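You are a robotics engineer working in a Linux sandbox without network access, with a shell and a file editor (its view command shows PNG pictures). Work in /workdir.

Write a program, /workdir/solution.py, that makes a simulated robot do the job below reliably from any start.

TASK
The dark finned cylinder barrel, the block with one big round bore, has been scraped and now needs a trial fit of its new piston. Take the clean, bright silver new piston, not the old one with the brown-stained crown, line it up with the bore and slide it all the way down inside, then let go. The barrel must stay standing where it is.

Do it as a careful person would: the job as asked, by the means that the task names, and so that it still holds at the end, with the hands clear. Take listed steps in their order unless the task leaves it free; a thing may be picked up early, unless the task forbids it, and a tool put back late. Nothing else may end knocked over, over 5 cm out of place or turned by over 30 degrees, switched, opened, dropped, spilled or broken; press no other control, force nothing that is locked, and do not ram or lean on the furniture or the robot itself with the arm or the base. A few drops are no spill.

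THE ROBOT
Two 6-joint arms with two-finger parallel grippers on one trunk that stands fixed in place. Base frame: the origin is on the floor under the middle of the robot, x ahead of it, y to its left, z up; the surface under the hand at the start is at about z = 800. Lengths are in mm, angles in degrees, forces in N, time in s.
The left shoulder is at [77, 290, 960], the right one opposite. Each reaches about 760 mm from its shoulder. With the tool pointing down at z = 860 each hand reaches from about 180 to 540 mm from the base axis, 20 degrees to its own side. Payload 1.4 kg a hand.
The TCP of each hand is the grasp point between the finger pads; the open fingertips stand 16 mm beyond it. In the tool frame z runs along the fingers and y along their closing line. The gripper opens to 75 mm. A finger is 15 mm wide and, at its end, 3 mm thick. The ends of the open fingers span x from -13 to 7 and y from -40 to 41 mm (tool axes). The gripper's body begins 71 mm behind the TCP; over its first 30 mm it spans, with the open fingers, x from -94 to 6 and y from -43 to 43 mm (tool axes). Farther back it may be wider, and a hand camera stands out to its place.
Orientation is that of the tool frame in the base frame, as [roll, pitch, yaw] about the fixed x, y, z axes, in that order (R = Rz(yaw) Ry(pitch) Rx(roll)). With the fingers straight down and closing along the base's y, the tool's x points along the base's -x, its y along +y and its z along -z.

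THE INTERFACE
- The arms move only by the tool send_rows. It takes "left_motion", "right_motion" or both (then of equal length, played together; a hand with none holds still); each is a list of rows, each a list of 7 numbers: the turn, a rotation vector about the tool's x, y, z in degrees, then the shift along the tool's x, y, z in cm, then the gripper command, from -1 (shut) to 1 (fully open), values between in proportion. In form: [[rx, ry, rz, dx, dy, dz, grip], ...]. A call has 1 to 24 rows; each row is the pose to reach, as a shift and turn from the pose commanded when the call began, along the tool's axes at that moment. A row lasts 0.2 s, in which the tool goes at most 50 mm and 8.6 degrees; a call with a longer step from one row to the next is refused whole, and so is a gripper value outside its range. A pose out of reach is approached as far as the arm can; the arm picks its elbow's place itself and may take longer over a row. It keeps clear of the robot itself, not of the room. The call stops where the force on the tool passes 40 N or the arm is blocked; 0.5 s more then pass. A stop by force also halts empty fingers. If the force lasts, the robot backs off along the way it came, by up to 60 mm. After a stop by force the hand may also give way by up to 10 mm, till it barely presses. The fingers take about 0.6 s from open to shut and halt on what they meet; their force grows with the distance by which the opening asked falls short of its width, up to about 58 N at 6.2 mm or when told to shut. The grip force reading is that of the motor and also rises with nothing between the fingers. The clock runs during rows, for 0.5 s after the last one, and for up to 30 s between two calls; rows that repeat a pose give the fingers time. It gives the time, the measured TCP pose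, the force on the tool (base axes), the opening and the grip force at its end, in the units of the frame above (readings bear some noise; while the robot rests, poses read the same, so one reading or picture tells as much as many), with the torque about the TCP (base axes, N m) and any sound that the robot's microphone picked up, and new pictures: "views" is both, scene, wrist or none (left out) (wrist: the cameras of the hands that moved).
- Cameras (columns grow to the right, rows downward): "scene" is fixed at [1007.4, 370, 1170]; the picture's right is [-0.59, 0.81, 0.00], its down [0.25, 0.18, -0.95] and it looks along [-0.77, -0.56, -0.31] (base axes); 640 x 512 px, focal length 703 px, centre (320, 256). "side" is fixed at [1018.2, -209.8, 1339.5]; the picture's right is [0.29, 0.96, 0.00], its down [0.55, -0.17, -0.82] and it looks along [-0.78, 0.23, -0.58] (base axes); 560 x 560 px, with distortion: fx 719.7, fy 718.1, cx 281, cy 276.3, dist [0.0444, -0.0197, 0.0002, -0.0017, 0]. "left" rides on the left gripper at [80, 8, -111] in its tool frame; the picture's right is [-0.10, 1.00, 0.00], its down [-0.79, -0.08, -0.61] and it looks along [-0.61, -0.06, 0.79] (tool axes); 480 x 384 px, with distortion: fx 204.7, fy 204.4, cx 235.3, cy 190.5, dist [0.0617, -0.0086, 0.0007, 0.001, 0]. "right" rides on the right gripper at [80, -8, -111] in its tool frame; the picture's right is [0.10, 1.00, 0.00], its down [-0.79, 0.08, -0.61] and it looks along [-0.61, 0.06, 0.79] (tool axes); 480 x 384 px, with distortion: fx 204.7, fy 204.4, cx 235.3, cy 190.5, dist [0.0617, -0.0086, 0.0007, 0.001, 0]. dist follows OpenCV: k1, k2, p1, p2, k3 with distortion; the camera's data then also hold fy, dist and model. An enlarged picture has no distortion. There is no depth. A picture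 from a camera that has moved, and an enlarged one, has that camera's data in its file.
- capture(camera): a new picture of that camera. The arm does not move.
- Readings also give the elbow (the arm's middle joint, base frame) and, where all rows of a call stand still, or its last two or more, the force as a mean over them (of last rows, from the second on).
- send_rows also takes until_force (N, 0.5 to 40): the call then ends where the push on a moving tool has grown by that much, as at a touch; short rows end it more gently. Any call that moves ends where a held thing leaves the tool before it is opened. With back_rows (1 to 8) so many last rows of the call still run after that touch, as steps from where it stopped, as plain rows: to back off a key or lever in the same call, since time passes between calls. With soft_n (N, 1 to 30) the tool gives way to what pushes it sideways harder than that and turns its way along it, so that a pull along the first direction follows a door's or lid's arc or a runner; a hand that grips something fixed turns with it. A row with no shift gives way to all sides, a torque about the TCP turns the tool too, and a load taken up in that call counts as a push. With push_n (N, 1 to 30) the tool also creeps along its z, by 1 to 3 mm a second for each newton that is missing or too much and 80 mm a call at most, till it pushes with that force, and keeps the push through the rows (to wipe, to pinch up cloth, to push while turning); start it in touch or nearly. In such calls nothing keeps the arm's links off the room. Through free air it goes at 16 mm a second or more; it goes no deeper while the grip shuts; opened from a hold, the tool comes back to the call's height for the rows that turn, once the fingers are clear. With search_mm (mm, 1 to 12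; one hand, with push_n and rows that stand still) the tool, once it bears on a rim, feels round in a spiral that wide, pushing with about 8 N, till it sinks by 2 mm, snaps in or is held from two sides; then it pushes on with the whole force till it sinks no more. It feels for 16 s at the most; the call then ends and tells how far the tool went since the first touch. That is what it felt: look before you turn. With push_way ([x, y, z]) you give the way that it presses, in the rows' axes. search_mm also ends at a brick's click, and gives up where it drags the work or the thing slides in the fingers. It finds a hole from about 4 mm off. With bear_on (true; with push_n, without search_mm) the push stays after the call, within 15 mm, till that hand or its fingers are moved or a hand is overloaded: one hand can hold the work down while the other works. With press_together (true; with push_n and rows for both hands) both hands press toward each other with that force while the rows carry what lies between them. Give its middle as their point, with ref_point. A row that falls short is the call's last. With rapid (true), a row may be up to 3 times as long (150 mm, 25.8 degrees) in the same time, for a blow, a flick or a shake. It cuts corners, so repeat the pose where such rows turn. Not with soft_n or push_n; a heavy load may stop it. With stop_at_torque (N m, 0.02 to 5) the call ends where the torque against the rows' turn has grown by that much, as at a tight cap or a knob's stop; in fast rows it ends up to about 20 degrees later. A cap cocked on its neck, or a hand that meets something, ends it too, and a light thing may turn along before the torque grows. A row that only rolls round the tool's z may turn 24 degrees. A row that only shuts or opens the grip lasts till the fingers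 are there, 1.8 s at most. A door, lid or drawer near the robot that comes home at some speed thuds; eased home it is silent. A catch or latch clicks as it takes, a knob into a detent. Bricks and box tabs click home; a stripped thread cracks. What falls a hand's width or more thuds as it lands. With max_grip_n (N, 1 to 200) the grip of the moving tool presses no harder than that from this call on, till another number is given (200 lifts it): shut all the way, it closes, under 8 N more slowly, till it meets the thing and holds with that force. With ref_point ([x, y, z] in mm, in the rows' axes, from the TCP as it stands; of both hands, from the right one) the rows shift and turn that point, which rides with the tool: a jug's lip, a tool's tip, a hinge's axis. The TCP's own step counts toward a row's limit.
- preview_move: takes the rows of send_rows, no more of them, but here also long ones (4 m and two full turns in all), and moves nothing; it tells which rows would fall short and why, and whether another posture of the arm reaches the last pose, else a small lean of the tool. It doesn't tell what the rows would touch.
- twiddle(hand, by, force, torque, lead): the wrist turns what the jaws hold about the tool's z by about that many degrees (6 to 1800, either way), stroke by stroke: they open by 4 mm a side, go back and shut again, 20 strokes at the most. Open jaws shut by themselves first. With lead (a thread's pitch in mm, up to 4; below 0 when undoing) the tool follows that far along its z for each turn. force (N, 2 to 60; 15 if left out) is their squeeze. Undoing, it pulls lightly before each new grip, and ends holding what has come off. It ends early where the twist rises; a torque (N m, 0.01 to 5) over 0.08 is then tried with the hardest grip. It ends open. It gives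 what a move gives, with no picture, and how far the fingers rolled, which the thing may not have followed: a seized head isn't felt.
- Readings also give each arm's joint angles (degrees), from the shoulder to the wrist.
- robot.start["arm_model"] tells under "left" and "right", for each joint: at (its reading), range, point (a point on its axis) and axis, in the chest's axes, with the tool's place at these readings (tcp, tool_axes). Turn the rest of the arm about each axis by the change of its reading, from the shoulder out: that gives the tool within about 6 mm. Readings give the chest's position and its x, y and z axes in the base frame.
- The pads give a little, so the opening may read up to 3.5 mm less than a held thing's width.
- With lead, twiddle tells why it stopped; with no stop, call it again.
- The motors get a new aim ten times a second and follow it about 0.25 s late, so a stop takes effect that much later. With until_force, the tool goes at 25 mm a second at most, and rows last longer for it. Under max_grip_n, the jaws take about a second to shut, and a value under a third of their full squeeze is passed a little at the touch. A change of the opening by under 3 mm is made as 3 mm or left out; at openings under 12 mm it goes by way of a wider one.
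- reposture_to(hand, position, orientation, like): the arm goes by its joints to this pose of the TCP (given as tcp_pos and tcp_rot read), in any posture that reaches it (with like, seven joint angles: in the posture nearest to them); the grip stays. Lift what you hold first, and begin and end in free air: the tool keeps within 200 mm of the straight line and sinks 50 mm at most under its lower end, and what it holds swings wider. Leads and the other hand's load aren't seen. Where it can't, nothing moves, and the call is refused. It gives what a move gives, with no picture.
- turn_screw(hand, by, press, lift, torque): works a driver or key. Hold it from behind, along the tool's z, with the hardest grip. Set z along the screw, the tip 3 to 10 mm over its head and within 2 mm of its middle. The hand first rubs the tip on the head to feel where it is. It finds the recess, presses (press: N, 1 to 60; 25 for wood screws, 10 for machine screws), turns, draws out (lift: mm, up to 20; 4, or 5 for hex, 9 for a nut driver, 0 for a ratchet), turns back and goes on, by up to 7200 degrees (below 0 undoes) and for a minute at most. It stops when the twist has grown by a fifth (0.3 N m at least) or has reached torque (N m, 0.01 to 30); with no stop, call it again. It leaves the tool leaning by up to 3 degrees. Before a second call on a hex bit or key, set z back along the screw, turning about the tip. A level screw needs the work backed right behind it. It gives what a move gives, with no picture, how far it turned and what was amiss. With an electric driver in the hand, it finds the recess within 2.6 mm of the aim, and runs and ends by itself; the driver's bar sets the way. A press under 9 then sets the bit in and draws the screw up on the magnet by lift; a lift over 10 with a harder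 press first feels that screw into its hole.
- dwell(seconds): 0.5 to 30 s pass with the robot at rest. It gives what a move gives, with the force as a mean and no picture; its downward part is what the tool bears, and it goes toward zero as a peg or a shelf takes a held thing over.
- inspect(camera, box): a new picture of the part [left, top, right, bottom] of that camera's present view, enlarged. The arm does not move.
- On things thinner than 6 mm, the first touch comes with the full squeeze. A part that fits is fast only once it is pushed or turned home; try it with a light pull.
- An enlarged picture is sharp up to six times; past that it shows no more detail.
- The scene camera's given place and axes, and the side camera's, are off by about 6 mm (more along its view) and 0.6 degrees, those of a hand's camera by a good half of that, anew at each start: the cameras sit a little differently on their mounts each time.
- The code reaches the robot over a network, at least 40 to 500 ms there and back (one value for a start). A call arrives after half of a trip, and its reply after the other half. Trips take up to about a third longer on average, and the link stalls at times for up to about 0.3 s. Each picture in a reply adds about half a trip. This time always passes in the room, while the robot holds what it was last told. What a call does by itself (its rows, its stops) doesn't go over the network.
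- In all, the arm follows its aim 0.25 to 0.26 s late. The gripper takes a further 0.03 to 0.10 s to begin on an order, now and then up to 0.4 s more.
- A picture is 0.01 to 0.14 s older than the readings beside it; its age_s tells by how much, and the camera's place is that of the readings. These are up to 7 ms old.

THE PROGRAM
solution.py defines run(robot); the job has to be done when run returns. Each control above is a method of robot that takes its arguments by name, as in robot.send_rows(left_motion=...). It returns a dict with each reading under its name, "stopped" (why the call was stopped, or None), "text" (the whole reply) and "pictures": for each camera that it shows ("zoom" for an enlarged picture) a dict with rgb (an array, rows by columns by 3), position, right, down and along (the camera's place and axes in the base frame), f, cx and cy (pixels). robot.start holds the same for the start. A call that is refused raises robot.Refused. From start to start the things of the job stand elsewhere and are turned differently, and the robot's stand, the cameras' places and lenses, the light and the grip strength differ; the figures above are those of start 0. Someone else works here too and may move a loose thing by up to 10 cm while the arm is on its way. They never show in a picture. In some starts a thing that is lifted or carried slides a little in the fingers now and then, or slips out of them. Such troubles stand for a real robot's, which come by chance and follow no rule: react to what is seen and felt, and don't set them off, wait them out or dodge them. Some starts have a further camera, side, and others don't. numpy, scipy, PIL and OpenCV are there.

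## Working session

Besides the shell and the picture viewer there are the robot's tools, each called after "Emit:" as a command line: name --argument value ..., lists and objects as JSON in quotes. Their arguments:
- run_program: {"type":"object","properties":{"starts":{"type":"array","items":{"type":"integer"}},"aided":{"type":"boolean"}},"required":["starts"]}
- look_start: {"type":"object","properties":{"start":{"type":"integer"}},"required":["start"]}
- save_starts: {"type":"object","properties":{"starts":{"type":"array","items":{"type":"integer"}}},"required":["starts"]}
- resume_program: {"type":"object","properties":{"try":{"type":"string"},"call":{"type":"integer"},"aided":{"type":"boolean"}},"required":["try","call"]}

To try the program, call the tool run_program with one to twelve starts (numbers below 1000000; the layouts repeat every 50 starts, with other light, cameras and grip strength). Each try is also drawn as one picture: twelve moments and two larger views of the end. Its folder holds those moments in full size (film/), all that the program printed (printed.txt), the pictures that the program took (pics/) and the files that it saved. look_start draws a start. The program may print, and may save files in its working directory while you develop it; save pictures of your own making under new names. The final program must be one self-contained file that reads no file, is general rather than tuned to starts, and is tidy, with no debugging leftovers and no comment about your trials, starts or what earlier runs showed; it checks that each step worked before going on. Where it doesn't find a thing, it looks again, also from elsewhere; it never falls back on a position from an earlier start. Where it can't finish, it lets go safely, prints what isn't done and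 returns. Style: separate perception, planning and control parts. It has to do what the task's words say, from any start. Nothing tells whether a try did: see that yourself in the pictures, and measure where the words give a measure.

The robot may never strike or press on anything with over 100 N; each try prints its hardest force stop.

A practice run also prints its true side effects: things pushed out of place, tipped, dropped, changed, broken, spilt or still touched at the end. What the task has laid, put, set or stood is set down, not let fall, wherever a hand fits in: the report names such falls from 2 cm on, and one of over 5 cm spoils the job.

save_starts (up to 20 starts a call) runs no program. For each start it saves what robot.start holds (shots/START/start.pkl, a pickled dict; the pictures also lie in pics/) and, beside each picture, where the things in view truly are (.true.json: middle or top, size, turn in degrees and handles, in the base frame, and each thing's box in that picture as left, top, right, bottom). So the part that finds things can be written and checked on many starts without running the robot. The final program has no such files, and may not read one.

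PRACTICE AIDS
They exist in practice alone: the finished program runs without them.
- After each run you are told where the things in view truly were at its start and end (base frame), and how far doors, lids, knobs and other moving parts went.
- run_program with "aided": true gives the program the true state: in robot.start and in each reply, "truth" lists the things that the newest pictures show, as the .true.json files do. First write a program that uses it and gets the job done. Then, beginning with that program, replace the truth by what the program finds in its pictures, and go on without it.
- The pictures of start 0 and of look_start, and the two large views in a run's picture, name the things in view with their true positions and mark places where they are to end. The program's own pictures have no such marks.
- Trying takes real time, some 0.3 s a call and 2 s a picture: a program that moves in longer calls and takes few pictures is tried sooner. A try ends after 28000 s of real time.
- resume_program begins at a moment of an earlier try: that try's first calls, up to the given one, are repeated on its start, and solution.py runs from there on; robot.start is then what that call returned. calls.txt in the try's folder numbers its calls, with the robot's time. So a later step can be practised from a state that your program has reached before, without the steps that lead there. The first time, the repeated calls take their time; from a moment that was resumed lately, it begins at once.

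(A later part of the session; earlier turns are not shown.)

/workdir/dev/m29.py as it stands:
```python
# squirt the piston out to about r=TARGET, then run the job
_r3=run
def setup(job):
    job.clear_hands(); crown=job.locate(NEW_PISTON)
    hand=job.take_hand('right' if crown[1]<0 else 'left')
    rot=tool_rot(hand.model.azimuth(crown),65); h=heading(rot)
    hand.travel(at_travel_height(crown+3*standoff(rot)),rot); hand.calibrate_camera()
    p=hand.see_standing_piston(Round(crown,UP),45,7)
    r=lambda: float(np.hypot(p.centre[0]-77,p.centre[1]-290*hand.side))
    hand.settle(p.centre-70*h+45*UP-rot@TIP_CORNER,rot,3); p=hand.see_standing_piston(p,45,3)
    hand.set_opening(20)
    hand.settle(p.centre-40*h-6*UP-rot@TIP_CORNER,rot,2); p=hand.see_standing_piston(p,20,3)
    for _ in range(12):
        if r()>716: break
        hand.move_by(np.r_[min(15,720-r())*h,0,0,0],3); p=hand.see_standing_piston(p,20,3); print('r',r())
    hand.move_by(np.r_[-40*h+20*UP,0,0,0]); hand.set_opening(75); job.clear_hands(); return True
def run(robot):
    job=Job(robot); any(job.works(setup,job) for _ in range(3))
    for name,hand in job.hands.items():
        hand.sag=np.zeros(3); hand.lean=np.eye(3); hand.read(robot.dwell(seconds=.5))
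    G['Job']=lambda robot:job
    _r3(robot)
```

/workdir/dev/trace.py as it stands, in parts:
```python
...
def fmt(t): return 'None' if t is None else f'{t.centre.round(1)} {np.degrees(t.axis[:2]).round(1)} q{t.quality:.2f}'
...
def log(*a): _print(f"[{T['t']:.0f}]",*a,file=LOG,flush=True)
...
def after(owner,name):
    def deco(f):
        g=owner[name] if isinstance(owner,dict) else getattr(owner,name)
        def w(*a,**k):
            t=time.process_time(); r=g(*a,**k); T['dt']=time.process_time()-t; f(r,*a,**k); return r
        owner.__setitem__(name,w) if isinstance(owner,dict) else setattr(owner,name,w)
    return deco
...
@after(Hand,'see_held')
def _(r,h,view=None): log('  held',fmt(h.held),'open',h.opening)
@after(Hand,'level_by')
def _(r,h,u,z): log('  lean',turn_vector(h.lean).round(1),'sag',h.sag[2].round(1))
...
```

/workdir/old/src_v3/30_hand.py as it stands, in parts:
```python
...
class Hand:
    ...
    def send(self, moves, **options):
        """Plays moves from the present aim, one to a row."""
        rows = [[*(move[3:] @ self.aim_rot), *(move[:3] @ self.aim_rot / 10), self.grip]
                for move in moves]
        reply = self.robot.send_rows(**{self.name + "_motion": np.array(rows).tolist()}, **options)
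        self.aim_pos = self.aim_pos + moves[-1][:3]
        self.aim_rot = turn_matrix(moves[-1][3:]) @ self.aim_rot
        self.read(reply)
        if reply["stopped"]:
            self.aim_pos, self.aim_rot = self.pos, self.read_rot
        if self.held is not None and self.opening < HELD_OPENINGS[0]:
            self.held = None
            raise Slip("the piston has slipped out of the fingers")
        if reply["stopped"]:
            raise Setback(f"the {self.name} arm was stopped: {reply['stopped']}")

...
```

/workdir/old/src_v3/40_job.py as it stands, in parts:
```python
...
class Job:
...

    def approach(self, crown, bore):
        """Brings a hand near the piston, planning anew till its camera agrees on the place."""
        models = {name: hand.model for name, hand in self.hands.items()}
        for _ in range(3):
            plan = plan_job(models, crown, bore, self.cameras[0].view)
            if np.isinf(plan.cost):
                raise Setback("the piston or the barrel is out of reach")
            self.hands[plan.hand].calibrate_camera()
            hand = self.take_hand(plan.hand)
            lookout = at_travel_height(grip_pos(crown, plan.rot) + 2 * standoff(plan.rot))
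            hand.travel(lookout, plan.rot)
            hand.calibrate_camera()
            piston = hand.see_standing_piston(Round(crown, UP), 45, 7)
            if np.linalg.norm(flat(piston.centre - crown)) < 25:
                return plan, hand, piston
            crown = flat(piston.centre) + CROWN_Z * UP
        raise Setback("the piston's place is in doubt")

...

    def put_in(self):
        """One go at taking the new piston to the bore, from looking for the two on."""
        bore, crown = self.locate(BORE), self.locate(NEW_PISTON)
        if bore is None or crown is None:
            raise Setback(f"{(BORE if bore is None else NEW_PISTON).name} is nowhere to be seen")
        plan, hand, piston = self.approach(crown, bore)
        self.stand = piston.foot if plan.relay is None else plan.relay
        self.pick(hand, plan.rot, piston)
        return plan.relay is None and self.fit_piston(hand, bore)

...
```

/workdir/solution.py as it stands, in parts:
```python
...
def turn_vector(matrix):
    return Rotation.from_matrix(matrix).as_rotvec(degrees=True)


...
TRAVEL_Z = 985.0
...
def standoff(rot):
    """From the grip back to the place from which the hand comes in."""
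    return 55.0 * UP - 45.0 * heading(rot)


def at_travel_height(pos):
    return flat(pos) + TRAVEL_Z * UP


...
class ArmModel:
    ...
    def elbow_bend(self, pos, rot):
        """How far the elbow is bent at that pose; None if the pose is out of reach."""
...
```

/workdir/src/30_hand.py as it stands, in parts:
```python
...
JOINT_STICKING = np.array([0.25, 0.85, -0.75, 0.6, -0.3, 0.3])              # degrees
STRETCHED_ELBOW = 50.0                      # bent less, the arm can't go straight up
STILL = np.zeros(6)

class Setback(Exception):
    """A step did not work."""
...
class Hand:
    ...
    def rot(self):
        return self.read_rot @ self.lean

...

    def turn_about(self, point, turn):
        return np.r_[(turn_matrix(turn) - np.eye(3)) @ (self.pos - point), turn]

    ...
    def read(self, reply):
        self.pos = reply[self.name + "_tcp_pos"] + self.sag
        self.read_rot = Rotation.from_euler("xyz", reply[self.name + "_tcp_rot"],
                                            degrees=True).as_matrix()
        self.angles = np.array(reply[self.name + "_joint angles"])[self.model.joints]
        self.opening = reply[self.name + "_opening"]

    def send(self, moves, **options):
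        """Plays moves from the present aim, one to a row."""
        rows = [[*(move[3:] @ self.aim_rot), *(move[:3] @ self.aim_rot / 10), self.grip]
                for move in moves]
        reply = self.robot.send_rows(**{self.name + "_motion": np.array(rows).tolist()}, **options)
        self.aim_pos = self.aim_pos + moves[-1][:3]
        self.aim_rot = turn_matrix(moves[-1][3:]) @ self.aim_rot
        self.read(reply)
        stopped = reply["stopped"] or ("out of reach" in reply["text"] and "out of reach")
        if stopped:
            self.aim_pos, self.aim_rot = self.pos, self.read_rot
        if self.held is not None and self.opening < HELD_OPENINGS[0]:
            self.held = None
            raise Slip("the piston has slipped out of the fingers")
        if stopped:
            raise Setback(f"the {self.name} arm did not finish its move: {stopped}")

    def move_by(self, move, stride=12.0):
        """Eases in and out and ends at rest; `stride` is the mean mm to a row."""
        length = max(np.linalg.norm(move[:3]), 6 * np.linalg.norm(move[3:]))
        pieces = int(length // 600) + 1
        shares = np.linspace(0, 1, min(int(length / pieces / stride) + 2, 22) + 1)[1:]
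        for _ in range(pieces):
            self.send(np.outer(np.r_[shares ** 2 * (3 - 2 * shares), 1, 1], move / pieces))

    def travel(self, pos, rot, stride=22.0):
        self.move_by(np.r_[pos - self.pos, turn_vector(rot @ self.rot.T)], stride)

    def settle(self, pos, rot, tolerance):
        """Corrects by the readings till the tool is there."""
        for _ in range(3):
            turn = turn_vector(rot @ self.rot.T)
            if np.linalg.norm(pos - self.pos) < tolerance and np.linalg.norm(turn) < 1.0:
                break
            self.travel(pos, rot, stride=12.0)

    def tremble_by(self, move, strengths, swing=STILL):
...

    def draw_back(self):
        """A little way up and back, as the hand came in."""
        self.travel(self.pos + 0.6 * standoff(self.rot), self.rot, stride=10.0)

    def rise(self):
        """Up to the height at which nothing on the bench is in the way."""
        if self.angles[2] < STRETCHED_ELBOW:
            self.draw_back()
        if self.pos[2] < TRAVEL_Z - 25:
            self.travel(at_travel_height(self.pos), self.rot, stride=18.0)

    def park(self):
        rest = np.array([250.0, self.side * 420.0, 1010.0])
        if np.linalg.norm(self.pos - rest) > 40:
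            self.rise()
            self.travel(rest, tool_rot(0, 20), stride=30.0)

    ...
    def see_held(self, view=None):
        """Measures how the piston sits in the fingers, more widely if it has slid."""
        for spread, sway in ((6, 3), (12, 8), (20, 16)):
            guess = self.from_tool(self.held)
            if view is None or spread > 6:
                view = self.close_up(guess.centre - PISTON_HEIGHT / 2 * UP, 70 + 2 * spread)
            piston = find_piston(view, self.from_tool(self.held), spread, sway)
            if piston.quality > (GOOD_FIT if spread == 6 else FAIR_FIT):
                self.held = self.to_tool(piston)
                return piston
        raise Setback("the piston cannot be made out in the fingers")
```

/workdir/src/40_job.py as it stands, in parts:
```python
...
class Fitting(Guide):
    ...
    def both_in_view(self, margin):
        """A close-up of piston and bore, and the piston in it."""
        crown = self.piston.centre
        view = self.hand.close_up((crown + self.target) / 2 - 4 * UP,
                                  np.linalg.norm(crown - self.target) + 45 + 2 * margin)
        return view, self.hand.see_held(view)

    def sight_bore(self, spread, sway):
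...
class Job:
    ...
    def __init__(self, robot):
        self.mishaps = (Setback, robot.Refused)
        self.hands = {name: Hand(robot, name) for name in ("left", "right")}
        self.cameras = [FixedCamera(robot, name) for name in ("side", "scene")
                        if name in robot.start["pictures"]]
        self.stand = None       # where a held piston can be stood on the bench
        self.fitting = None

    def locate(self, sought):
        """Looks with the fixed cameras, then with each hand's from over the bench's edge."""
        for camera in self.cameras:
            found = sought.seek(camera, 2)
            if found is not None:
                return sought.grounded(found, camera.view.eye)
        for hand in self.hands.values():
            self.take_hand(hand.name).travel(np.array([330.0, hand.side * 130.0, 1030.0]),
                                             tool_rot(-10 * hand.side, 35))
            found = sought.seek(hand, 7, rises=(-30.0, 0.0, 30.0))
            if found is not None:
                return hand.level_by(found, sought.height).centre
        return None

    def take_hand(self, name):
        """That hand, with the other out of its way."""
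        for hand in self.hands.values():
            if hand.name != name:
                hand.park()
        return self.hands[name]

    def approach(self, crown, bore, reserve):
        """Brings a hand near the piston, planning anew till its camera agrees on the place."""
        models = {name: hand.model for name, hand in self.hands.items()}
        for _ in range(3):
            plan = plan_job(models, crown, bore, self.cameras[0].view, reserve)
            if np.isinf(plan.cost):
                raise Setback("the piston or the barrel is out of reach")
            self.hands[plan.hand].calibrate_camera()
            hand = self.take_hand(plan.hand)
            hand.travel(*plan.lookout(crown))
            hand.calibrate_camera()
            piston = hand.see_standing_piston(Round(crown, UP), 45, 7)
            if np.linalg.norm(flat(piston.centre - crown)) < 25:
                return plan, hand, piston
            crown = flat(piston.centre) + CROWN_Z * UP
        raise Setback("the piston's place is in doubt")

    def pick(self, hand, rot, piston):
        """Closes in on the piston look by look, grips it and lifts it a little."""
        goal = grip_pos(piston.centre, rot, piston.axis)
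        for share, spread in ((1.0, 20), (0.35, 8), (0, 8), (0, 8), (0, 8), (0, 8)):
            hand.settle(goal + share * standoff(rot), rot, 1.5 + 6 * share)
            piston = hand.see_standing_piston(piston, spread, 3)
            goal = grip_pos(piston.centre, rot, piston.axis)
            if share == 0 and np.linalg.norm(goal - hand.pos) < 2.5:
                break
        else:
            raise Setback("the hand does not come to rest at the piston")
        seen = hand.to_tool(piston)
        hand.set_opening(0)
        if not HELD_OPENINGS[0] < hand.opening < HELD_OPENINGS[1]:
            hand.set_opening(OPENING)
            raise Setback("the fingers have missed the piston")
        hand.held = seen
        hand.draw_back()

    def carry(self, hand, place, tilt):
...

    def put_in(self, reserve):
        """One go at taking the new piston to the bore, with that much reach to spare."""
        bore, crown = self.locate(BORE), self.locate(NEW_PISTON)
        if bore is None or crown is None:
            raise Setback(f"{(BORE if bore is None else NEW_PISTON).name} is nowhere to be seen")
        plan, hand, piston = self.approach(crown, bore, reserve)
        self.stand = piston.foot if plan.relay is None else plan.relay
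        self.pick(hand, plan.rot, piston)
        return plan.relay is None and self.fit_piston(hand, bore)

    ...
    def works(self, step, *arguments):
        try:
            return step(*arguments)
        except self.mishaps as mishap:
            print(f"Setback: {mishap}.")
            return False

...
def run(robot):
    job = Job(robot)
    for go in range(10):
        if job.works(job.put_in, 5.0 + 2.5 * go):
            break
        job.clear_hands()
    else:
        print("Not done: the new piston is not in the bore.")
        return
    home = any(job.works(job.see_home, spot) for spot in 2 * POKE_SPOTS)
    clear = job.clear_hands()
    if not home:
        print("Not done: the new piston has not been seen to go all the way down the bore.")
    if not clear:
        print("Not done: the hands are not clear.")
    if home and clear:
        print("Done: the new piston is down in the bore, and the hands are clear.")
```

```bash
cd /workdir && cp -r src old/src_v4 && python - <<'E'
import re
def sub(path, pairs):
    s=open(path).read()
    for a,b in pairs:
        assert s.count(a)==1,(path,a,s.count(a))
        s=s.replace(a,b)
    open(path,'w').write(s)

sub('src/30_hand.py',[
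('''STRETCHED_ELBOW = 50.0                      # bent less, the arm can't go straight up
''','''STRETCHED_ELBOW = 45.0                      # bent less, the arm is near the end of its reach
'''),
('''        stopped = reply["stopped"] or ("out of reach" in reply["text"] and "out of reach")
        if stopped:
''','''        if reply["stopped"] or "out of reach" in reply["text"]:
'''),
('''        if stopped:
            raise Setback(f"the {self.name} arm did not finish its move: {stopped}")
''','''        if reply["stopped"]:
            raise Setback(f"the {self.name} arm was stopped: {reply['stopped']}")
'''),
('''    def travel(self, pos, rot, stride=22.0):
        self.move_by(np.r_[pos - self.pos, turn_vector(rot @ self.rot.T)], stride)

''','''    def travel(self, pos, rot, stride=22.0):
        self.move_by(self.way_to(pos, rot), stride)
        if np.linalg.norm(pos - self.pos) > 35:
            raise Setback(f"the {self.name} arm has not got to where it was sent")

'''),
('''            turn = turn_vector(rot @ self.rot.T)
            if np.linalg.norm(pos - self.pos) < tolerance and np.linalg.norm(turn) < 1.0:
                break
            self.travel(pos, rot, stride=12.0)
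''','''            way = self.way_to(pos, rot)
            if np.linalg.norm(way[:3]) < tolerance and np.linalg.norm(way[3:]) < 1.0:
                break
            self.move_by(way)
'''),
('''    def turn_about(self, point, turn):
''','''    def way_to(self, pos, rot):
        return np.r_[pos - self.pos, turn_vector(rot @ self.rot.T)]

    def turn_about(self, point, turn):
'''),
('''    def draw_back(self):
        """A little way up and back, as the hand came in."""
        self.travel(self.pos + 0.6 * standoff(self.rot), self.rot, stride=10.0)

    def rise(self):
        """Up to the height at which nothing on the bench is in the way."""
        if self.angles[2] < STRETCHED_ELBOW:
            self.draw_back()
        if self.pos[2] < TRAVEL_Z - 25:
            self.travel(at_travel_height(self.pos), self.rot, stride=18.0)
''','''    def draw_back(self, climb, stride):
        """Up and back, as the hand came in."""
        way = standoff(self.rot)
        self.travel(self.pos + climb / way[2] * way, self.rot, stride)

    def rise(self):
        """Up to the height at which nothing on the bench is in the way."""
        top = at_travel_height(self.pos)
        if self.pos[2] > TRAVEL_Z - 25:
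            return
        if (self.model.elbow_bend(top - self.sag, self.read_rot) or 0) > STRETCHED_ELBOW:
            self.travel(top, self.rot, stride=18.0)
        else:
            self.draw_back(TRAVEL_Z - self.pos[2], stride=18.0)
'''),
('''        """Measures how the piston sits in the fingers, more widely if it has slid."""
''','''        """Measures how the piston sits in the fingers; None if it can't be made out."""
'''),
('''        raise Setback("the piston cannot be made out in the fingers")
''','''        return None
'''),
])
sub('src/40_job.py',[
('''        return view, self.hand.see_held(view)
''','''        piston = self.hand.see_held(view)
        if piston is None:
            raise Setback("the piston cannot be made out in the fingers")
        return view, piston
'''),
('''        self.stand = None       # where a held piston can be stood on the bench
''','''        self.reserve = 5.0      # how far past the piston a hand must reach
        self.stand = None       # where a held piston can be stood on the bench
'''),
('''        """That hand, with the other out of its way."""
        for hand in self.hands.values():
            if hand.name != name:
                hand.park()
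        return self.hands[name]
''','''        """That hand, raised, with the other out of its way."""
        for hand in self.hands.values():
            if hand.name != name:
                hand.park()
        self.hands[name].rise()
        return self.hands[name]
'''),
('def approach(self, crown, bore, reserve):','def approach(self, crown, bore):'),
('self.cameras[0].view, reserve)','self.cameras[0].view, self.reserve)'),
('''        else:
            raise Setback("the hand does not come to rest at the piston")
''','''        else:
            self.reserve += 8.0
            raise Setback("the hand does not come to rest at the piston")
'''),
('        hand.draw_back()\n','        hand.draw_back(33.0, stride=10.0)\n'),
('''    def put_in(self, reserve):
        """One go at taking the new piston to the bore, with that much reach to spare."""
''','''    def put_in(self):
        """One go at taking the new piston to the bore."""
        if any(hand.held is not None for hand in self.hands.values()):
            raise Setback("the piston has not been put down")
'''),
('self.approach(crown, bore, reserve)','self.approach(crown, bore)'),
('''    for go in range(10):
        if job.works(job.put_in, 5.0 + 2.5 * go):
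''','''    for _ in range(10):
        if job.works(job.put_in):
'''),
])
sub('dev/trace.py',[
('''@after(Hand,'level_by')''','''@after(Hand,'travel')
def _(r,h,pos,rot,stride=0): log('  TRAVEL miss',np.linalg.norm(pos-h.pos).round(1),(h.pos-pos).round(1),'bend',round(h.angles[2]))
@after(Hand,'level_by')'''),
("log('  held',fmt(h.held),","log('  held',r is not None,fmt(h.held),"),
])
E
cat src/*.py dev/trace.py dev/m29.py > solution.py && python -c "import ast;ast.parse(open('solution.py').read())"
```

```text
(no output)
```

Emit:
run_program --starts '[39,38,33,24,5,46,19,28]'

```text
start 39: the program ran to its end; ended at 432 s after 259 calls; force stops 0; side effects: none; picture: runs/066_start39/film.png
truly, at the start (base frame, mm): new piston middle [620.0, -40.0, 820.0], turned -125.0 degrees; cylinder bore top [491.0, 210.0, 800.0], turned -171.0 degrees; dowel pin middle [458.0, 197.0, 888.0], turned 159.0 degrees; cylinder barrel middle [486.0, 202.0, 844.0], turned 159.0 degrees; dowel pin middle [524.0, 223.0, 888.0], turned 159.0 degrees
truly, at the end (base frame, mm): new piston middle [491.0, 210.0, 820.0], turned -89.0 degrees; cylinder bore top [491.0, 210.0, 800.0], turned -171.0 degrees; dowel pin middle [458.0, 197.0, 888.0], turned 159.0 degrees; cylinder barrel middle [486.0, 202.0, 844.0], turned 159.0 degrees; dowel pin middle [525.0, 223.0, 888.0], turned 159.0 degrees
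r 599.0455268422791
r 613.0726912398669
r 627.0724460356406
r 642.4273584972425
r 656.5733727876762
r 671.6576759203201
r 686.5175884300738
r 701.7501335315632
r 718.1062469130302
Setback: the hand does not come to rest at the piston.
Setback: the hand does not come to rest at the piston.
Setback: the left arm has not got to where it was sent.
Setback: the left arm has not got to where it was sent.
Done: the new piston is down in the bore, and the hands are clear.

start 38: the program ran to its end; ended at 212 s after 152 calls; force stops 0; side effects: none; picture: runs/066_start38/film.png
truly, at the start (base frame, mm): new piston middle [639.0, -96.0, 820.0], turned -165.0 degrees; cylinder bore top [464.0, 128.0, 800.0], turned 59.0 degrees; dowel pin middle [452.0, 94.0, 888.0], turned 29.0 degrees; dowel pin middle [476.0, 162.0, 888.0], turned 29.0 degrees; cylinder barrel middle [461.0, 137.0, 844.0], turned 29.0 degrees
truly, at the end (base frame, mm): new piston middle [464.0, 128.0, 820.0], turned -138.0 degrees; cylinder bore top [464.0, 128.0, 800.0], turned 58.0 degrees; dowel pin middle [476.0, 161.0, 888.0], turned 28.0 degrees; cylinder barrel middle [461.0, 137.0, 844.0], turned 28.0 degrees; dowel pin middle [452.0, 94.0, 888.0], turned 28.0 degrees
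r 601.0113002423584
r 616.6524257091768
r 629.3030696883857
r 646.1767345926625
r 661.0452832122909
r 674.5816282220819
r 690.8759466125987
r 706.4718705774235
r 719.9558699397112
Done: the new piston is down in the bore, and the hands are clear.

start 33: the program ran to its end; ended at 282 s after 135 calls; force stops 0; side effects: none; picture: runs/066_start33/film.png
truly, at the start (base frame, mm): new piston middle [721.0, -1.0, 820.0], turned -106.0 degrees; cylinder bore top [608.0, 184.0, 800.0], turned 82.0 degrees; dowel pin middle [605.0, 220.0, 888.0], turned 52.0 degrees; dowel pin middle [611.0, 148.0, 888.0], turned 53.0 degrees; cylinder barrel middle [602.0, 191.0, 844.0], turned 52.0 degrees
truly, at the end (base frame, mm): new piston middle [608.0, 184.0, 820.0], turned -95.0 degrees; cylinder bore top [608.0, 184.0, 800.0], turned 83.0 degrees; dowel pin middle [605.0, 220.0, 888.0], turned 53.0 degrees; cylinder barrel middle [602.0, 192.0, 844.0], turned 53.0 degrees
r 706.7433776112783
r 718.7529454993579
Setback: the fingers have missed the piston.
Done: the new piston is down in the bore, and the hands are clear.

start 24: the program ran to its end; ended at 341 s after 218 calls; force stops 0; side effects: none; picture: runs/066_start24/film.png
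truly, at the start (base frame, mm): new piston middle [719.0, -67.0, 820.0], turned 18.0 degrees; dowel pin middle [623.0, 104.0, 888.0], turned -99.0 degrees; cylinder barrel middle [652.0, 70.0, 844.0], turned -99.0 degrees; dowel pin middle [663.0, 44.0, 888.0], turned -99.0 degrees
truly, at the end (base frame, mm): new piston middle [643.0, 74.0, 820.0], turned 30.0 degrees; cylinder bore top [643.0, 74.0, 800.0], turned -69.0 degrees
r 680.8053809450851
r 695.8137901931692
r 710.247169084973
r 719.968882705928
Done: the new piston is down in the bore, and the hands are clear.

start 5: the program ran to its end; ended at 206 s after 95 calls; force stops 0; side effects: none; picture: runs/066_start5/film.png
truly, at the start (base frame, mm): new piston middle [716.0, -42.0, 820.0], turned -90.0 degrees; cylinder bore top [528.0, 100.0, 800.0], turned 92.0 degrees; dowel pin middle [519.0, 135.0, 888.0], turned 62.0 degrees; dowel pin middle [537.0, 65.0, 888.0], turned 62.0 degrees; cylinder barrel middle [520.0, 106.0, 844.0], turned 62.0 degrees
truly, at the end (base frame, mm): new piston middle [528.0, 100.0, 820.0], turned -73.0 degrees; cylinder bore top [528.0, 100.0, 800.0], turned 92.0 degrees; dowel pin middle [519.0, 135.0, 888.0], turned 62.0 degrees
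r 688.6053708985216
r 703.3998071474259
r 717.5185031907384
Done: the new piston is down in the bore, and the hands are clear.

start 46: the program ran to its end; ended at 215 s after 117 calls; force stops 0; side effects: none; picture: runs/066_start46/film.png
truly, at the start (base frame, mm): new piston middle [587.0, 7.0, 820.0], turned 137.0 degrees; cylinder bore top [676.0, 156.0, 800.0], turned -111.0 degrees; dowel pin middle [670.0, 121.0, 888.0], turned -141.0 degrees; dowel pin middle [682.0, 191.0, 888.0], turned -141.0 degrees; cylinder barrel middle [681.0, 147.0, 844.0], turned -141.0 degrees
truly, at the end (base frame, mm): new piston middle [676.0, 156.0, 820.0], turned 172.0 degrees; cylinder bore top [676.0, 156.0, 800.0], turned -112.0 degrees
r 580.7698240058436
r 595.5088596733449
r 611.265297451291
r 625.7791684936539
r 641.2344052663964
r 655.920025038023
r 670.7529340525703
r 686.1581554730337
r 701.3170247007573
r 716.3428305056261
Done: the new piston is down in the bore, and the hands are clear.

start 19: the program ran to its end; ended at 240 s after 132 calls; force stops 0; side effects: none; picture: runs/066_start19/film.png
truly, at the start (base frame, mm): new piston middle [621.0, -102.0, 820.0], turned 7.0 degrees; dowel pin middle [579.0, 98.0, 888.0], turned -162.0 degrees; cylinder barrel middle [598.0, 119.0, 844.0], turned -162.0 degrees; dowel pin middle [615.0, 160.0, 888.0], turned -162.0 degrees
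truly, at the end (base frame, mm): new piston middle [597.0, 129.0, 820.0], turned 36.0 degrees; cylinder bore top [597.0, 129.0, 800.0], turned -132.0 degrees
r 580.7460406796949
r 594.2011840708644
r 609.3532920391465
r 623.9490631940499
r 638.8275728993701
r 652.7527502307629
r 668.7918812315204
r 684.8288684291176
r 697.8878123137987
r 714.8818212170344
r 719.707595012383
Done: the new piston is down in the bore, and the hands are clear.

start 28: the program ran to its end; ended at 280 s after 150 calls; force stops 0; side effects: none; picture: runs/066_start28/film.png
truly, at the start (base frame, mm): new piston middle [649.0, -181.0, 820.0], turned -13.0 degrees; cylinder bore top [557.0, 53.0, 800.0], turned 65.0 degrees; dowel pin middle [549.0, 18.0, 888.0], turned 35.0 degrees; dowel pin middle [565.0, 88.0, 888.0], turned 35.0 degrees; cylinder barrel middle [553.0, 62.0, 844.0], turned 35.0 degrees
truly, at the end (base frame, mm): new piston middle [557.0, 53.0, 820.0], turned 3.0 degrees; cylinder bore top [557.0, 53.0, 800.0], turned 65.0 degrees
r 587.1478036162889
r 601.9811723433883
r 616.5194235586871
r 632.9306341688708
r 647.3465638357438
r 663.1293267086282
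r 675.8780271464725
r 693.5499045704134
r 706.5776730652169
r 721.919297554621
Done: the new piston is down in the bore, and the hands are clear.
```

```bash
cd /workdir && cat runs/066_*/log.txt | grep "TRAVEL miss" | awk '{print $4}' | sort -n | awk '{a[NR]=$1} END{print NR, a[int(NR*.5)], a[int(NR*.9)], a[int(NR*.97)], a[NR-2],a[NR-1],a[NR]}'; grep -v -E "fingers|lean \[|bore#|MOVE|follow" runs/066_start39/log.txt | cut -c1-230 | sed -n '25,140p'
```

```text
137 7.0 17.6 28.2 30.0 30.7 30.7
[88]   piston#12 [729.3  10.3 838.4] [-0. -0.] q0.64 moved [14.8  6.9  0.4] clean True el-0.08 0.1s
[88] r 718.1062469130302
[92] opening 75 -> 74.5 at [657.7  -22.5  850.64]
[95]   TRAVEL miss 5.1 [ 1.4 -0.5 -4.9] bend 61
[100]   TRAVEL miss 13.7 [ 0.7  0.9 13.6] bend 108
[103] LOCATED the barrel's bore [491.67 198.39 888.  ]
[103]   piston#14 [727.9   4.6 835.9] [-0.1  0.2] q0.75 moved [ 2.9 -0.4 -2.1] clean True el0.83 0.6s
[103] LOCATED the new piston [728.6    3.97 838.  ]
[103] PLAN Plan(hand='left', tilt=62, azimuth=np.float64(-23.88944141321387), cost=np.float64(121.87619551743794), relay=None) [728.6    3.97 838.  ] [491.67 198.39 888.  ] 1.0s
[115]   TRAVEL miss 5.5 [2.8 2.2 4.2] bend 56
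[115]   piston#15 [726.4  20.6 825.2] [ 2.5 -1.4] q0.75 moved [ -2.2  16.6 -12.8] clean True el0.51 1.1s
[120]   piston#16 [736.3  14.6 836.8] [0.1 0.5] q0.73 moved [ 2.9 -2.1 -1.2] clean True el0.18 0.1s
[126]   piston#17 [738.   11.9 839.1] [0.  0.1] q0.61 moved [ 1.6 -3.2  1.1] clean True el-0.06 0.1s
[128]    REPLY None ['left hand out of reach, approached as far as the arm can: row 2 (row 2: the arm is stretched; short by 4.0 mm and 0.0 degrees)'] [721.4, 20.8, 844.8] 75.1
[129]    REPLY None ['left hand out of reach, approached as far as the arm can: row 2 (row 2: the arm is stretched; short by 8.0 mm and 0.0 degrees)'] [727.9, 17.8, 863.1] 75.1
[130]    REPLY None ['left hand out of reach, approached as far as the arm can: row 2 (row 2: the arm is stretched; short by 10.0 mm and 1.0 degrees)'] [718.2, 23.2, 819.9] 75.1
[132]   piston#18 [740.8   8.4 838.5] [ 0.  -0.1] q0.56 moved [ 2.9 -3.5  0.5] clean True el-0.18 1.3s
[135]    REPLY None ['left hand out of reach, approached as far as the arm can: row 1 (row 1: the arm is stretched; short by 4.0 mm and 0.0 degrees)'] [725.6, 18.6, 850.8] 75.1
[136]    REPLY None ['left hand out of reach, approached as far as the arm can: row 2 (row 2: the arm is stretched; short by 11.0 mm and 1.0 degrees)'] [718.7, 21.3, 830.8] 75.1
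[137]    REPLY None ['left hand out of reach, approached as far as the arm can: row 2 (row 2: the arm is stretched; short by 10.0 mm and 0.0 degrees)'] [728.8, 16.2, 856.3] 75.1
[139]   piston#19 [724.8  12.2 836.1] [-0.   0.2] q0.59 moved [-16.    3.8  -1.9] clean True el-0.07 1.1s
[146]   piston#20 [737.2   8.1 839.4] [-0.1 -0.1] q0.60 moved [12.4 -4.2  1.4] clean True el-0.09 0.1s
[147]    REPLY None ['left hand out of reach, approached as far as the arm can: row 2 (row 2: the arm is stretched; short by 5.0 mm and 0.0 degrees)'] [719.7, 13.0, 839.7] 75.1
[148]    REPLY None ['left hand out of reach, approached as far as the arm can: row 1 (row 1: the arm is stretched; short by 5.0 mm and 0.0 degrees)'] [727.5, 10.2, 860.8] 75.1
[149]    REPLY None ['left hand out of reach, approached as far as the arm can: row 2 (row 2: the arm is stretched; short by 9.0 mm and 1.0 degrees)'] [717.2, 14.6, 822.1] 75.1
[149]   piston#21 [737.6   9.  828.7] [ 1.3 -0.6] q0.56 moved [ 0.4  0.9 -9.3] clean True el-0.16 1.2s
[149] Setback: the hand does not come to rest at the piston.
[154]   TRAVEL miss 7.3 [-1.9  1.4 -6.9] bend 82
[159]   TRAVEL miss 3.2 [ 1.4 -1.1  2.7] bend 113
[159] LOCATED the barrel's bore [491.69 198.37 888.  ]
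[159]   piston#23 [727.9   4.6 835.9] [-0.1  0.3] q0.75 moved [ 2.9 -0.4 -2.1] clean True el0.83 0.6s
[159] LOCATED the new piston [728.61   3.97 838.  ]
[159] PLAN Plan(hand='left', tilt=65, azimuth=np.float64(-23.889424124492297), cost=np.float64(73.39194696396348), relay=array([688.61,   3.97, 800.  ])) [728.61   3.97 838.  ] [491.69 198.37 888.  ] 0.6s
[170]   TRAVEL miss 18.0 [-1.1 -0.5 18. ] bend 47
[170]   piston#24 [736.4  17.2 851. ] [-1.4 -0.1] q0.75 moved [ 7.8 13.2 13. ] clean True el0.52 1.0s
[175]   piston#25 [736.1  13.7 835.5] [0.1 0.8] q0.78 moved [ 3.5 -3.1 -2.5] clean True el0.20 0.1s
[178]   piston#26 [736.7  12.1 838.4] [-0.   0.1] q0.64 moved [ 0.5 -2.5  0.4] clean True el-0.05 0.1s
[184]   piston#27 [741.6   6.6 838.8] [ 0.  -0.2] q0.51 moved [ 4.9 -5.6  0.8] clean True el-0.15 1.3s
[187]    REPLY None ['left hand out of reach, approached as far as the arm can: row 2 (row 2: the arm is stretched; short by 5.0 mm and 0.0 degrees)'] [733.1, 12.9, 851.8] 75.1
[188]    REPLY None ['left hand out of reach, approached as far as the arm can: row 3 (row 3: the arm is stretched; short by 5.0 mm and 1.0 degrees)'] [728.8, 13.7, 833.4] 75.1
[190]    REPLY None ['left hand out of reach, approached as far as the arm can: row 2 (row 2: the arm is stretched; short by 5.0 mm and 0.0 degrees)'] [732.0, 11.6, 852.7] 75.1
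[191]   piston#28 [737.1   7.4 837.4] [-0.1  0.1] q0.58 moved [-4.5  0.8 -0.6] clean True el-0.11 0.1s
[200]   piston#29 [724.1  13.  837.5] [ 0.1 -0. ] q0.52 moved [-13.    5.5  -0.5] clean True el-0.14 1.3s
[206]   piston#30 [735.5   9.7 838.6] [ 0.3 -0.2] q0.56 moved [11.4 -3.3  0.6] clean True el-0.18 1.2s
[206] Setback: the hand does not come to rest at the piston.
[211]   TRAVEL miss 8.8 [ 0.9  0.4 -8.7] bend 83
[216]   TRAVEL miss 22.3 [-2.6 -1.9 22.1] bend 107
[216] LOCATED the barrel's bore [491.68 198.38 888.  ]
[216]   piston#32 [727.9   4.6 835.9] [-0.1  0.2] q0.75 moved [ 2.9 -0.4 -2.1] clean True el0.83 0.6s
[216] LOCATED the new piston [728.6    3.97 838.  ]
[216] PLAN Plan(hand='left', tilt=65, azimuth=np.float64(-23.889312056257108), cost=np.float64(73.38270064377691), relay=array([688.6 ,   3.97, 800.  ])) [728.6    3.97 838.  ] [491.68 198.38 888.  ] 0.6s
[227]   TRAVEL miss 14.7 [ -1.7   4.2 -14. ] bend 58
[227]   piston#33 [733.5  17.  839.7] [-0.3 -0.6] q0.76 moved [ 4.9 13.   1.7] clean True el0.46 0.9s
[232]   piston#34 [736.2  12.8 835.9] [0.2 0.7] q0.72 moved [ 3.4 -2.9 -2.1] clean True el0.17 0.1s
[236]   piston#35 [737.3  12.  838.5] [-0.1  0.1] q0.62 moved [ 1.  -1.6  0.5] clean True el-0.03 0.1s
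[242]   piston#36 [742.4   7.7 838.8] [-0.2 -0. ] q0.56 moved [ 5.2 -4.3  0.8] clean True el-0.13 1.2s
[245]    REPLY None ['left hand out of reach, approached as far as the arm can: row 2 (row 2: the arm is stretched; short by 4.0 mm and 0.0 degrees)'] [726.0, 15.6, 819.1] 75.1
[246]    REPLY None ['left hand out of reach, approached as far as the arm can: row 2 (row 2: the arm is stretched; short by 11.0 mm and 1.0 degrees)'] [735.4, 12.2, 860.1] 75.1
[247]    REPLY None ['left hand out of reach, approached as far as the arm can: row 3 (row 3: the arm is stretched; short by 7.0 mm and 1.0 degrees)'] [722.7, 16.6, 816.7] 75.1
[249]   piston#37 [734.5   9.  837.7] [ 0.2 -0.2] q0.44 moved [-7.9  1.3 -0.3] clean True el-0.20 1.2s
[257]   piston#38 [739.7   7.6 838.2] [0. 0.] q0.54 moved [ 5.2 -1.4  0.2] clean True el-0.14 1.2s
[261]    REPLY None ['left hand out of reach, approached as far as the arm can: row 1 (row 1: the arm is stretched; short by 4.0 mm and 0.0 degrees)'] [730.6, 11.7, 843.4] 75.1
[262]    REPLY None ['left hand out of reach, approached as far as the arm can: row 2 (row 2: the arm is stretched; short by 4.0 mm and 1.0 degrees)'] [725.8, 14.0, 821.6] 75.1
[264]   piston#39 [742.2   8.9 838. ] [ 0.1 -0.1] q0.48 moved [2.5 1.3 0. ] clean True el-0.19 1.2s
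[268] opening 0 -> 48.6 at [724.7   13.7  833.89]
[270] Setback: the left arm has not got to where it was sent.
[272] Setback: the left arm has not got to where it was sent.
[275]   TRAVEL miss 5.5 [ 4.8 -1.   2.6] bend 61
[275]   piston#40 [658.2  44.3 983.2] [ 4.1 -3.8] q0.53 moved [ 1.1 -2.9  0.4] clean True el-0.21 0.8s
[275]   piston#41 [658.2  44.2 983.3] [ 4.1 -4.1] q0.50 moved [ 1.1 -3.1  0.3] clean True el-0.21 1.3s
[275]   held True [-1.7 -0.6 13.9] [-52.6  -2.2] q0.50 open 48.6
[279]   TRAVEL miss 15.0 [-1.4  2.5 14.7] bend 49
[286]   piston#42 [689.2   3.1 876.3] [-1.   2.4] q0.53 moved [1.  0.3 0.8] clean True el-0.19 0.8s
[286]   piston#43 [689.3   3.  876.2] [-1.2  2.4] q0.51 moved [1.1 0.2 0.9] clean True el-0.19 1.3s
[286]   held True [-3.  -0.1 14.4] [-52.1  -0.7] q0.51 open 48.6
[298] opening 75.0 -> 74.5 at [678.1   10.3  840.49]
[302]   TRAVEL miss 4.1 [ 3.7 -0.3 -1.7] bend 97
[306]   TRAVEL miss 2.6 [-2.1  1.3  0.7] bend 112
[306] LOCATED the barrel's bore [491.7  198.36 888.  ]
[306]   piston#45 [683.6  -1.8 836.1] [-0.1  0.2] q0.74 moved [ 1.1  0.7 -1.9] clean True el0.81 0.2s
[306] LOCATED the new piston [684.26  -2.32 838.  ]
[306] PLAN Plan(hand='right', tilt=60, azimuth=np.float64(25.499961359565436), cost=np.float64(49.42030231311334), relay=None) [684.26  -2.32 838.  ] [491.7  198.36 888.  ] 1.2s
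[318]   TRAVEL miss 4.4 [-1.1 -2.   3.8] bend 75
[318]   piston#46 [682.7  13.3 842.7] [ 0.6 -1.8] q0.76 moved [-1.5 15.6  4.7] clean True el0.52 0.9s
[322]   piston#47 [684.1   8.  839.9] [-0.1 -0. ] q0.72 moved [-0.1 -0.8  1.9] clean True el0.23 0.1s
[325]   piston#48 [684.    8.1 838.4] [-0.1 -0. ] q0.55 moved [-0.   0.1  0.4] clean True el0.03 1.2s
[337]   piston#49 [683.8   6.6 837. ] [ 0.2 -0.1] q0.59 moved [-0.1 -1.5 -1. ] clean True el-0.07 0.2s
[346]   piston#50 [684.9   5.3 838. ] [ 0. -0.] q0.58 moved [ 1.  -1.2  0. ] clean True el-0.09 0.1s
[349] opening 0 -> 49.3 at [676.4    3.4  835.34]
[351]   TRAVEL miss 20.0 [ -4.7  -2.7 -19.2] bend 69
[354]   TRAVEL miss 2.1 [ 1.7  0.3 -1.3] bend 47
[359]   piston#51 [656.6  -6.7 987.2] [1.7 1. ] q0.53 moved [-0.2  1.7  0.9] clean True el-0.09 1.4s
[362]   piston#52 [657.4  -6.1 988.8] [1.8 1.1] q0.52 moved [-0.2  1.6  0.9] clean True el-0.10 1.7s
[362]   held True [-6.9 -0.1  5.8] [-49.7   0. ] q0.52 open 49.3
[368]   TRAVEL miss 12.3 [ 1.  -3.8 11.6] bend 48
[372]   piston#53 [493.7 199.6 998.8] [1.4 1.9] q0.62 moved [-0.  -0.2 -0.2] clean True el-0.09 0.2s
[372]   held True [-6.6 -0.2  5.7] [-49.7   0.3] q0.62 open 49.0
[375]   piston#55 [491.5 208.6 953.1] [2.5 2.6] q0.63 moved [-0.   0.1  0.1] clean True el-0.10 0.1s
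[375]   held True [-6.8 -0.1  5.7] [-49.7   0. ] q0.63 open 49.0
[379]   piston#57 [489.8 212.5 943.3] [2.1 2.4] q0.51 moved [-0.1  0.1 -0. ] clean True el-0.10 0.8s
[379]   piston#58 [489.8 212.5 943.5] [2.  2.3] q0.51 moved [-0.1  0.   0. ] clean True el-0.10 1.7s
[379]   held True [-6.8 -0.   5.6] [-49.7   0.1] q0.51 open 49.0
[386]   piston#60 [490.2 210.7 930.8] [2.  2.8] q0.55 moved [ 0. -0. -0.] clean True el-0.10 0.9s
[386]   piston#61 [490.3 210.6 930.9] [2.  2.7] q0.53 moved [-0. -0.  0.] clean True el-0.10 1.3s
[386]   held True [-6.8 -0.1  5.6] [-49.7   0.1] q0.53 open 49.0
[392]   piston#63 [493.1 210.4 936.4] [1.9 2.2] q0.53 moved [ 0.   0.  -0.1] clean True el-0.10 0.8s
[392]   piston#64 [493.1 210.3 936.4] [1.7 2.1] q0.53 moved [-0. -0.  0.] clean True el-0.09 1.4s
[392]   held True [-6.8 -0.   5.6] [-49.7   0.1] q0.53 open 49.0
[420] opening 57.0 -> 57.1 at [487.2  202.7  906.08]
[422]   TRAVEL miss 4.3 [ 3.2  2.9 -0.4] bend 48
[425]   TRAVEL miss 13.8 [ 0.6 -1.5 13.7] bend 32
[425] mouth clear True [10. 17.] 97.666664
[430]   TRAVEL miss 6.9 [-5.   2.5 -4. ] bend 111
[432] opening 75.0 -> 75.1 at [ 244.9  -417.4  1006.48]
[432] Done: the new piston is down in the bore, and the hands are clear.
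```

```bash
cd /workdir && grep -v -E "fingers|bore#|MOVE|follow" runs/066_start33/log.txt | cut -c1-230 | sed -n '18,75p'
```

```text
[36] r 718.7529454993579
[42] opening 75 -> 74.9 at [657.8   20.2  848.43]
[45]   TRAVEL miss 5.4 [ 0.8 -0.5 -5.3] bend 62
[50]   TRAVEL miss 12.4 [-1.4 -1.7 12.2] bend 108
[53] NO SIDE
[53] LOCATED the barrel's bore [607.87 191.95 888.  ]
[53]   piston#7 [734.6   4.2 838.1] [-0.2 -0.3] q0.78 moved [-0.4 -0.8  0.1] clean True el0.77 0.1s
[53] LOCATED the new piston [734.61   4.22 838.  ]
[53] PLAN Plan(hand='left', tilt=65, azimuth=np.float64(-23.678291312854405), cost=np.float64(82.26442984489238), relay=array([694.61,   4.22, 800.  ])) [734.61   4.22 838.  ] [607.87 191.95 888.  ] 0.7s
[63]   TRAVEL miss 7.3 [0.5 2.3 6.9] bend 54
[63]   piston#8 [737.7 -12.7 854. ] [-1.9  1.8] q0.71 moved [  3.1 -16.9  16. ] clean True el0.51 1.0s
[63]   lean [-0.6  2.4  0.6] sag -9.7
[70]   piston#9 [729.1 -12.7 842.2] [0.2 0.9] q0.69 moved [-4.  -4.3  4.2] clean True el0.18 0.5s
[70]   lean [-0.9  2.7  1.5] sag -13.7
[72]   piston#10 [729.2 -13.1 838.7] [0.2 0.1] q0.58 moved [-0.  -1.4  0.7] clean True el0.00 0.1s
[72]   lean [-1.   2.6  1.6] sag -14.4
[78]   piston#11 [729.8 -14.2 838.7] [-0.2 -0.3] q0.42 moved [ 0.5 -1.1  0.7] clean True el-0.14 1.4s
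[78]   lean [-0.9  2.7  1.3] sag -15.0
[83]   piston#12 [729.7 -14.3 837.8] [-0.1  0.1] q0.45 moved [-0.  -0.1 -0.2] clean True el-0.11 1.4s
[83]   lean [-0.9  2.8  1.3] sag -14.8
[87] opening 0 -> 0.0 at [722.2  -12.7  851.85]
[90] opening 75.0 -> 74.9 at [723.3  -12.2  852.45]
[93]   TRAVEL miss 12.7 [ -0.2  -0.6 -12.6] bend 81
[98]   TRAVEL miss 6.3 [-4.5 -1.2  4.3] bend 109
[98] LOCATED the barrel's bore [607.86 191.95 888.  ]
[98]   piston#14 [735.6   7.  838.2] [-0.2 -0.2] q0.78 moved [-1.9 -3.   0.2] clean True el0.77 0.6s
[98] LOCATED the new piston [735.71   7.05 838.  ]
[98] PLAN Plan(hand='left', tilt=65, azimuth=np.float64(-23.442132625359985), cost=np.float64(81.99747214959599), relay=array([695.71,   7.05, 800.  ])) [735.71   7.05 838.  ] [607.86 191.95 888.  ] 0.7s
[109]   TRAVEL miss 7.0 [1.1 1.8 6.7] bend 56
[109]   piston#15 [733.1  -3.8 832.5] [ 0.1 -0.7] q0.70 moved [ -2.6 -10.8  -5.5] clean True el0.53 1.0s
[109]   lean [-0.5  2.4  0.9] sag -10.5
[114]   piston#16 [731.   -9.4 841. ] [0.1 0.7] q0.69 moved [-2.5 -3.8  3. ] clean True el0.19 0.6s
[114]   lean [-0.8  2.6  1.5] sag -13.3
[117]   piston#17 [730.4 -10.4 838.8] [0.1 0.1] q0.59 moved [-0.6 -1.7  0.8] clean True el0.00 0.1s
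[117]   lean [-0.8  2.5  1.7] sag -14.1
[123]   piston#18 [731.6 -10.7 838.8] [-0.2 -0.3] q0.43 moved [ 1.2 -0.3  0.8] clean True el-0.14 1.3s
[123]   lean [-0.7  2.6  1.4] sag -14.9
[129]   piston#19 [731.7 -10.  837.9] [-0.2  0. ] q0.58 moved [ 0.1  0.7 -0.1] clean True el-0.07 1.3s
[129]   lean [-0.7  2.8  1.4] sag -14.8
[135]   piston#20 [731.9  -9.4 838.6] [ 0.1 -0. ] q0.42 moved [0.2 0.6 0.6] clean True el-0.14 1.4s
[135]   lean [-0.7  2.7  1.3] sag -15.4
[141]   piston#21 [732.   -9.7 837.5] [-0.  0.] q0.43 moved [ 0.1 -0.3 -0.5] clean True el-0.13 1.3s
[141]   lean [-0.7  2.7  1.4] sag -14.9
[145] opening 0 -> 49.2 at [721.3   -5.2  840.86]
[147]   TRAVEL miss 20.8 [ -3.    2.  -20.5] bend 56
[154]   piston#22 [695.3   5.9 862.6] [ 0.6 -0.2] q0.49 moved [-0.2 -0.2  0.6] clean True el-0.14 1.3s
[154]   piston#23 [695.2   5.9 862.7] [ 0.6 -0.2] q0.49 moved [-0.3 -0.2  0.6] clean True el-0.14 1.2s
[154]   held True [-1.8 -0.1 10.3] [-52.1   0.1] q0.49 open 49.2
[169] opening 75.0 -> 74.9 at [687.8   11.5  842.66]
[172]   TRAVEL miss 8.5 [ 2.5 -0.9 -8. ] bend 49
[179]   TRAVEL miss 9.2 [-1.8  0.   9.1] bend 107
[179] LOCATED the barrel's bore [607.87 191.95 888.  ]
[179]   piston#25 [704.   22.  839.4] [-0.3 -0.2] q0.82 moved [-1.  -3.   1.4] clean True el0.77 0.1s
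[179] LOCATED the new piston [704.47  22.53 838.  ]
[179] PLAN Plan(hand='left', tilt=60, azimuth=np.float64(-23.296899445207984), cost=np.float64(36.18494241639269), relay=None) [704.47  22.53 838.  ] [607.87 191.95 888.  ] 1.1s
[190]   TRAVEL miss 6.3 [-1.3  1.8  5.9] bend 73
[190]   piston#26 [702.4  12.2 831.7] [ 0.2 -0.6] q0.71 moved [ -2.1 -10.4  -6.3] clean True el0.52 0.9s
[190]   lean [-0.4  2.4  1. ] sag -9.7
```

```bash
cd /workdir && awk -F'[][]' '$2>=261 && $2<=280' runs/066_start39/log.txt | cut -c1-260; grep -n -E "t=26[4-9]|t=27[0-6]| 26[4-9]\.| 27[0-6]\." runs/066_start39/calls.txt | cut -c1-250 | head -20; grep -h "TRAVEL miss" runs/066_*/log.txt | sort -k4 -n -r | head -12
```

```text
[261]    REPLY None ['left hand out of reach, approached as far as the arm can: row 1 (row 1: the arm is stretched; short by 4.0 mm and 0.0 degrees)'] [730.6, 11.7, 843.4] 75.1
[262]    REPLY None ['left hand out of reach, approached as far as the arm can: row 2 (row 2: the arm is stretched; short by 4.0 mm and 1.0 degrees)'] [725.8, 14.0, 821.6] 75.1
[264]   piston#39 [742.2   8.9 838. ] [ 0.1 -0.1] q0.48 moved [2.5 1.3 0. ] clean True el-0.19 1.2s
[264]   lean [ 0.3 -2.8  0.5] sag 7.3
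[268] opening 0 -> 48.6 at [724.7   13.7  833.89]
[270] Setback: the left arm has not got to where it was sent.
[272] Setback: the left arm has not got to where it was sent.
[275]   TRAVEL miss 5.5 [ 4.8 -1.   2.6] bend 61
[275]   piston#40 [658.2  44.3 983.2] [ 4.1 -3.8] q0.53 moved [ 1.1 -2.9  0.4] clean True el-0.21 0.8s
[275]   piston#41 [658.2  44.2 983.3] [ 4.1 -4.1] q0.50 moved [ 1.1 -3.1  0.3] clean True el-0.21 1.3s
[275]   held True [-1.7 -0.6 13.9] [-52.6  -2.2] q0.50 open 48.6
[279]   TRAVEL miss 15.0 [-1.4  2.5 14.7] bend 49
175:175 264.0 s inspect
176:176 267.5 s send_rows
177:177 269.9 s send_rows
178:178 272.2 s send_rows
179:179 274.6 s send_rows
180:180 274.8 s inspect
181:181 276.0 s inspect
[136]   TRAVEL miss 30.7 [ -5.7  -2.  -30.1] bend 53
[127]   TRAVEL miss 30.7 [ -8.   -2.8 -29.5] bend 55
[83]   TRAVEL miss 30.0 [ -6.6  -2.2 -29.2] bend 54
[141]   TRAVEL miss 29.8 [ -4.8  -2.  -29.3] bend 48
[210]   TRAVEL miss 28.4 [ -5.    2.9 -27.8] bend 67
[141]   TRAVEL miss 28.2 [ -6.8  -2.3 -27.3] bend 67
[218]   TRAVEL miss 28.0 [ -6.3   1.1 -27.3] bend 61
[127]   TRAVEL miss 25.7 [ -3.   -1.4 -25.5] bend 47
[94]   TRAVEL miss 24.5 [ -4.3  -1.7 -24.1] bend 66
[216]   TRAVEL miss 22.3 [-2.6 -1.9 22.1] bend 107
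[147]   TRAVEL miss 20.8 [ -3.    2.  -20.5] bend 56
[351]   TRAVEL miss 20.0 [ -4.7  -2.7 -19.2] bend 69
```

```bash
cd /workdir && python - <<'E'
def sub(path, pairs):
    s=open(path).read()
    for a,b in pairs:
        assert s.count(a)==1,(path,a,s.count(a))
        s=s.replace(a,b)
    open(path,'w').write(s)
sub('src/30_hand.py',[
('self.pos) > 35:\n            raise','self.pos) > 60:\n            raise'),
('''        top = at_travel_height(self.pos)
        if self.pos[2] > TRAVEL_Z - 25:
            return
        if (self.model.elbow_bend(top - self.sag, self.read_rot) or 0) > STRETCHED_ELBOW:
            self.travel(top, self.rot, stride=18.0)
        else:
            self.draw_back(TRAVEL_Z - self.pos[2], stride=18.0)
''','''        for _ in range(4):
            if self.pos[2] > TRAVEL_Z - 25:
                return
            top = at_travel_height(self.pos)
            if (self.model.elbow_bend(top - self.sag, self.read_rot) or 0) > STRETCHED_ELBOW:
                self.travel(top, self.rot, stride=18.0)
            else:
                self.draw_back(TRAVEL_Z - self.pos[2], stride=18.0)
        raise Setback(f"the {self.name} hand does not rise")
'''),
])
E
cat src/*.py dev/trace.py > solution.py && python -c "import ast;ast.parse(open('solution.py').read())"
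```

```text
(no output)
```

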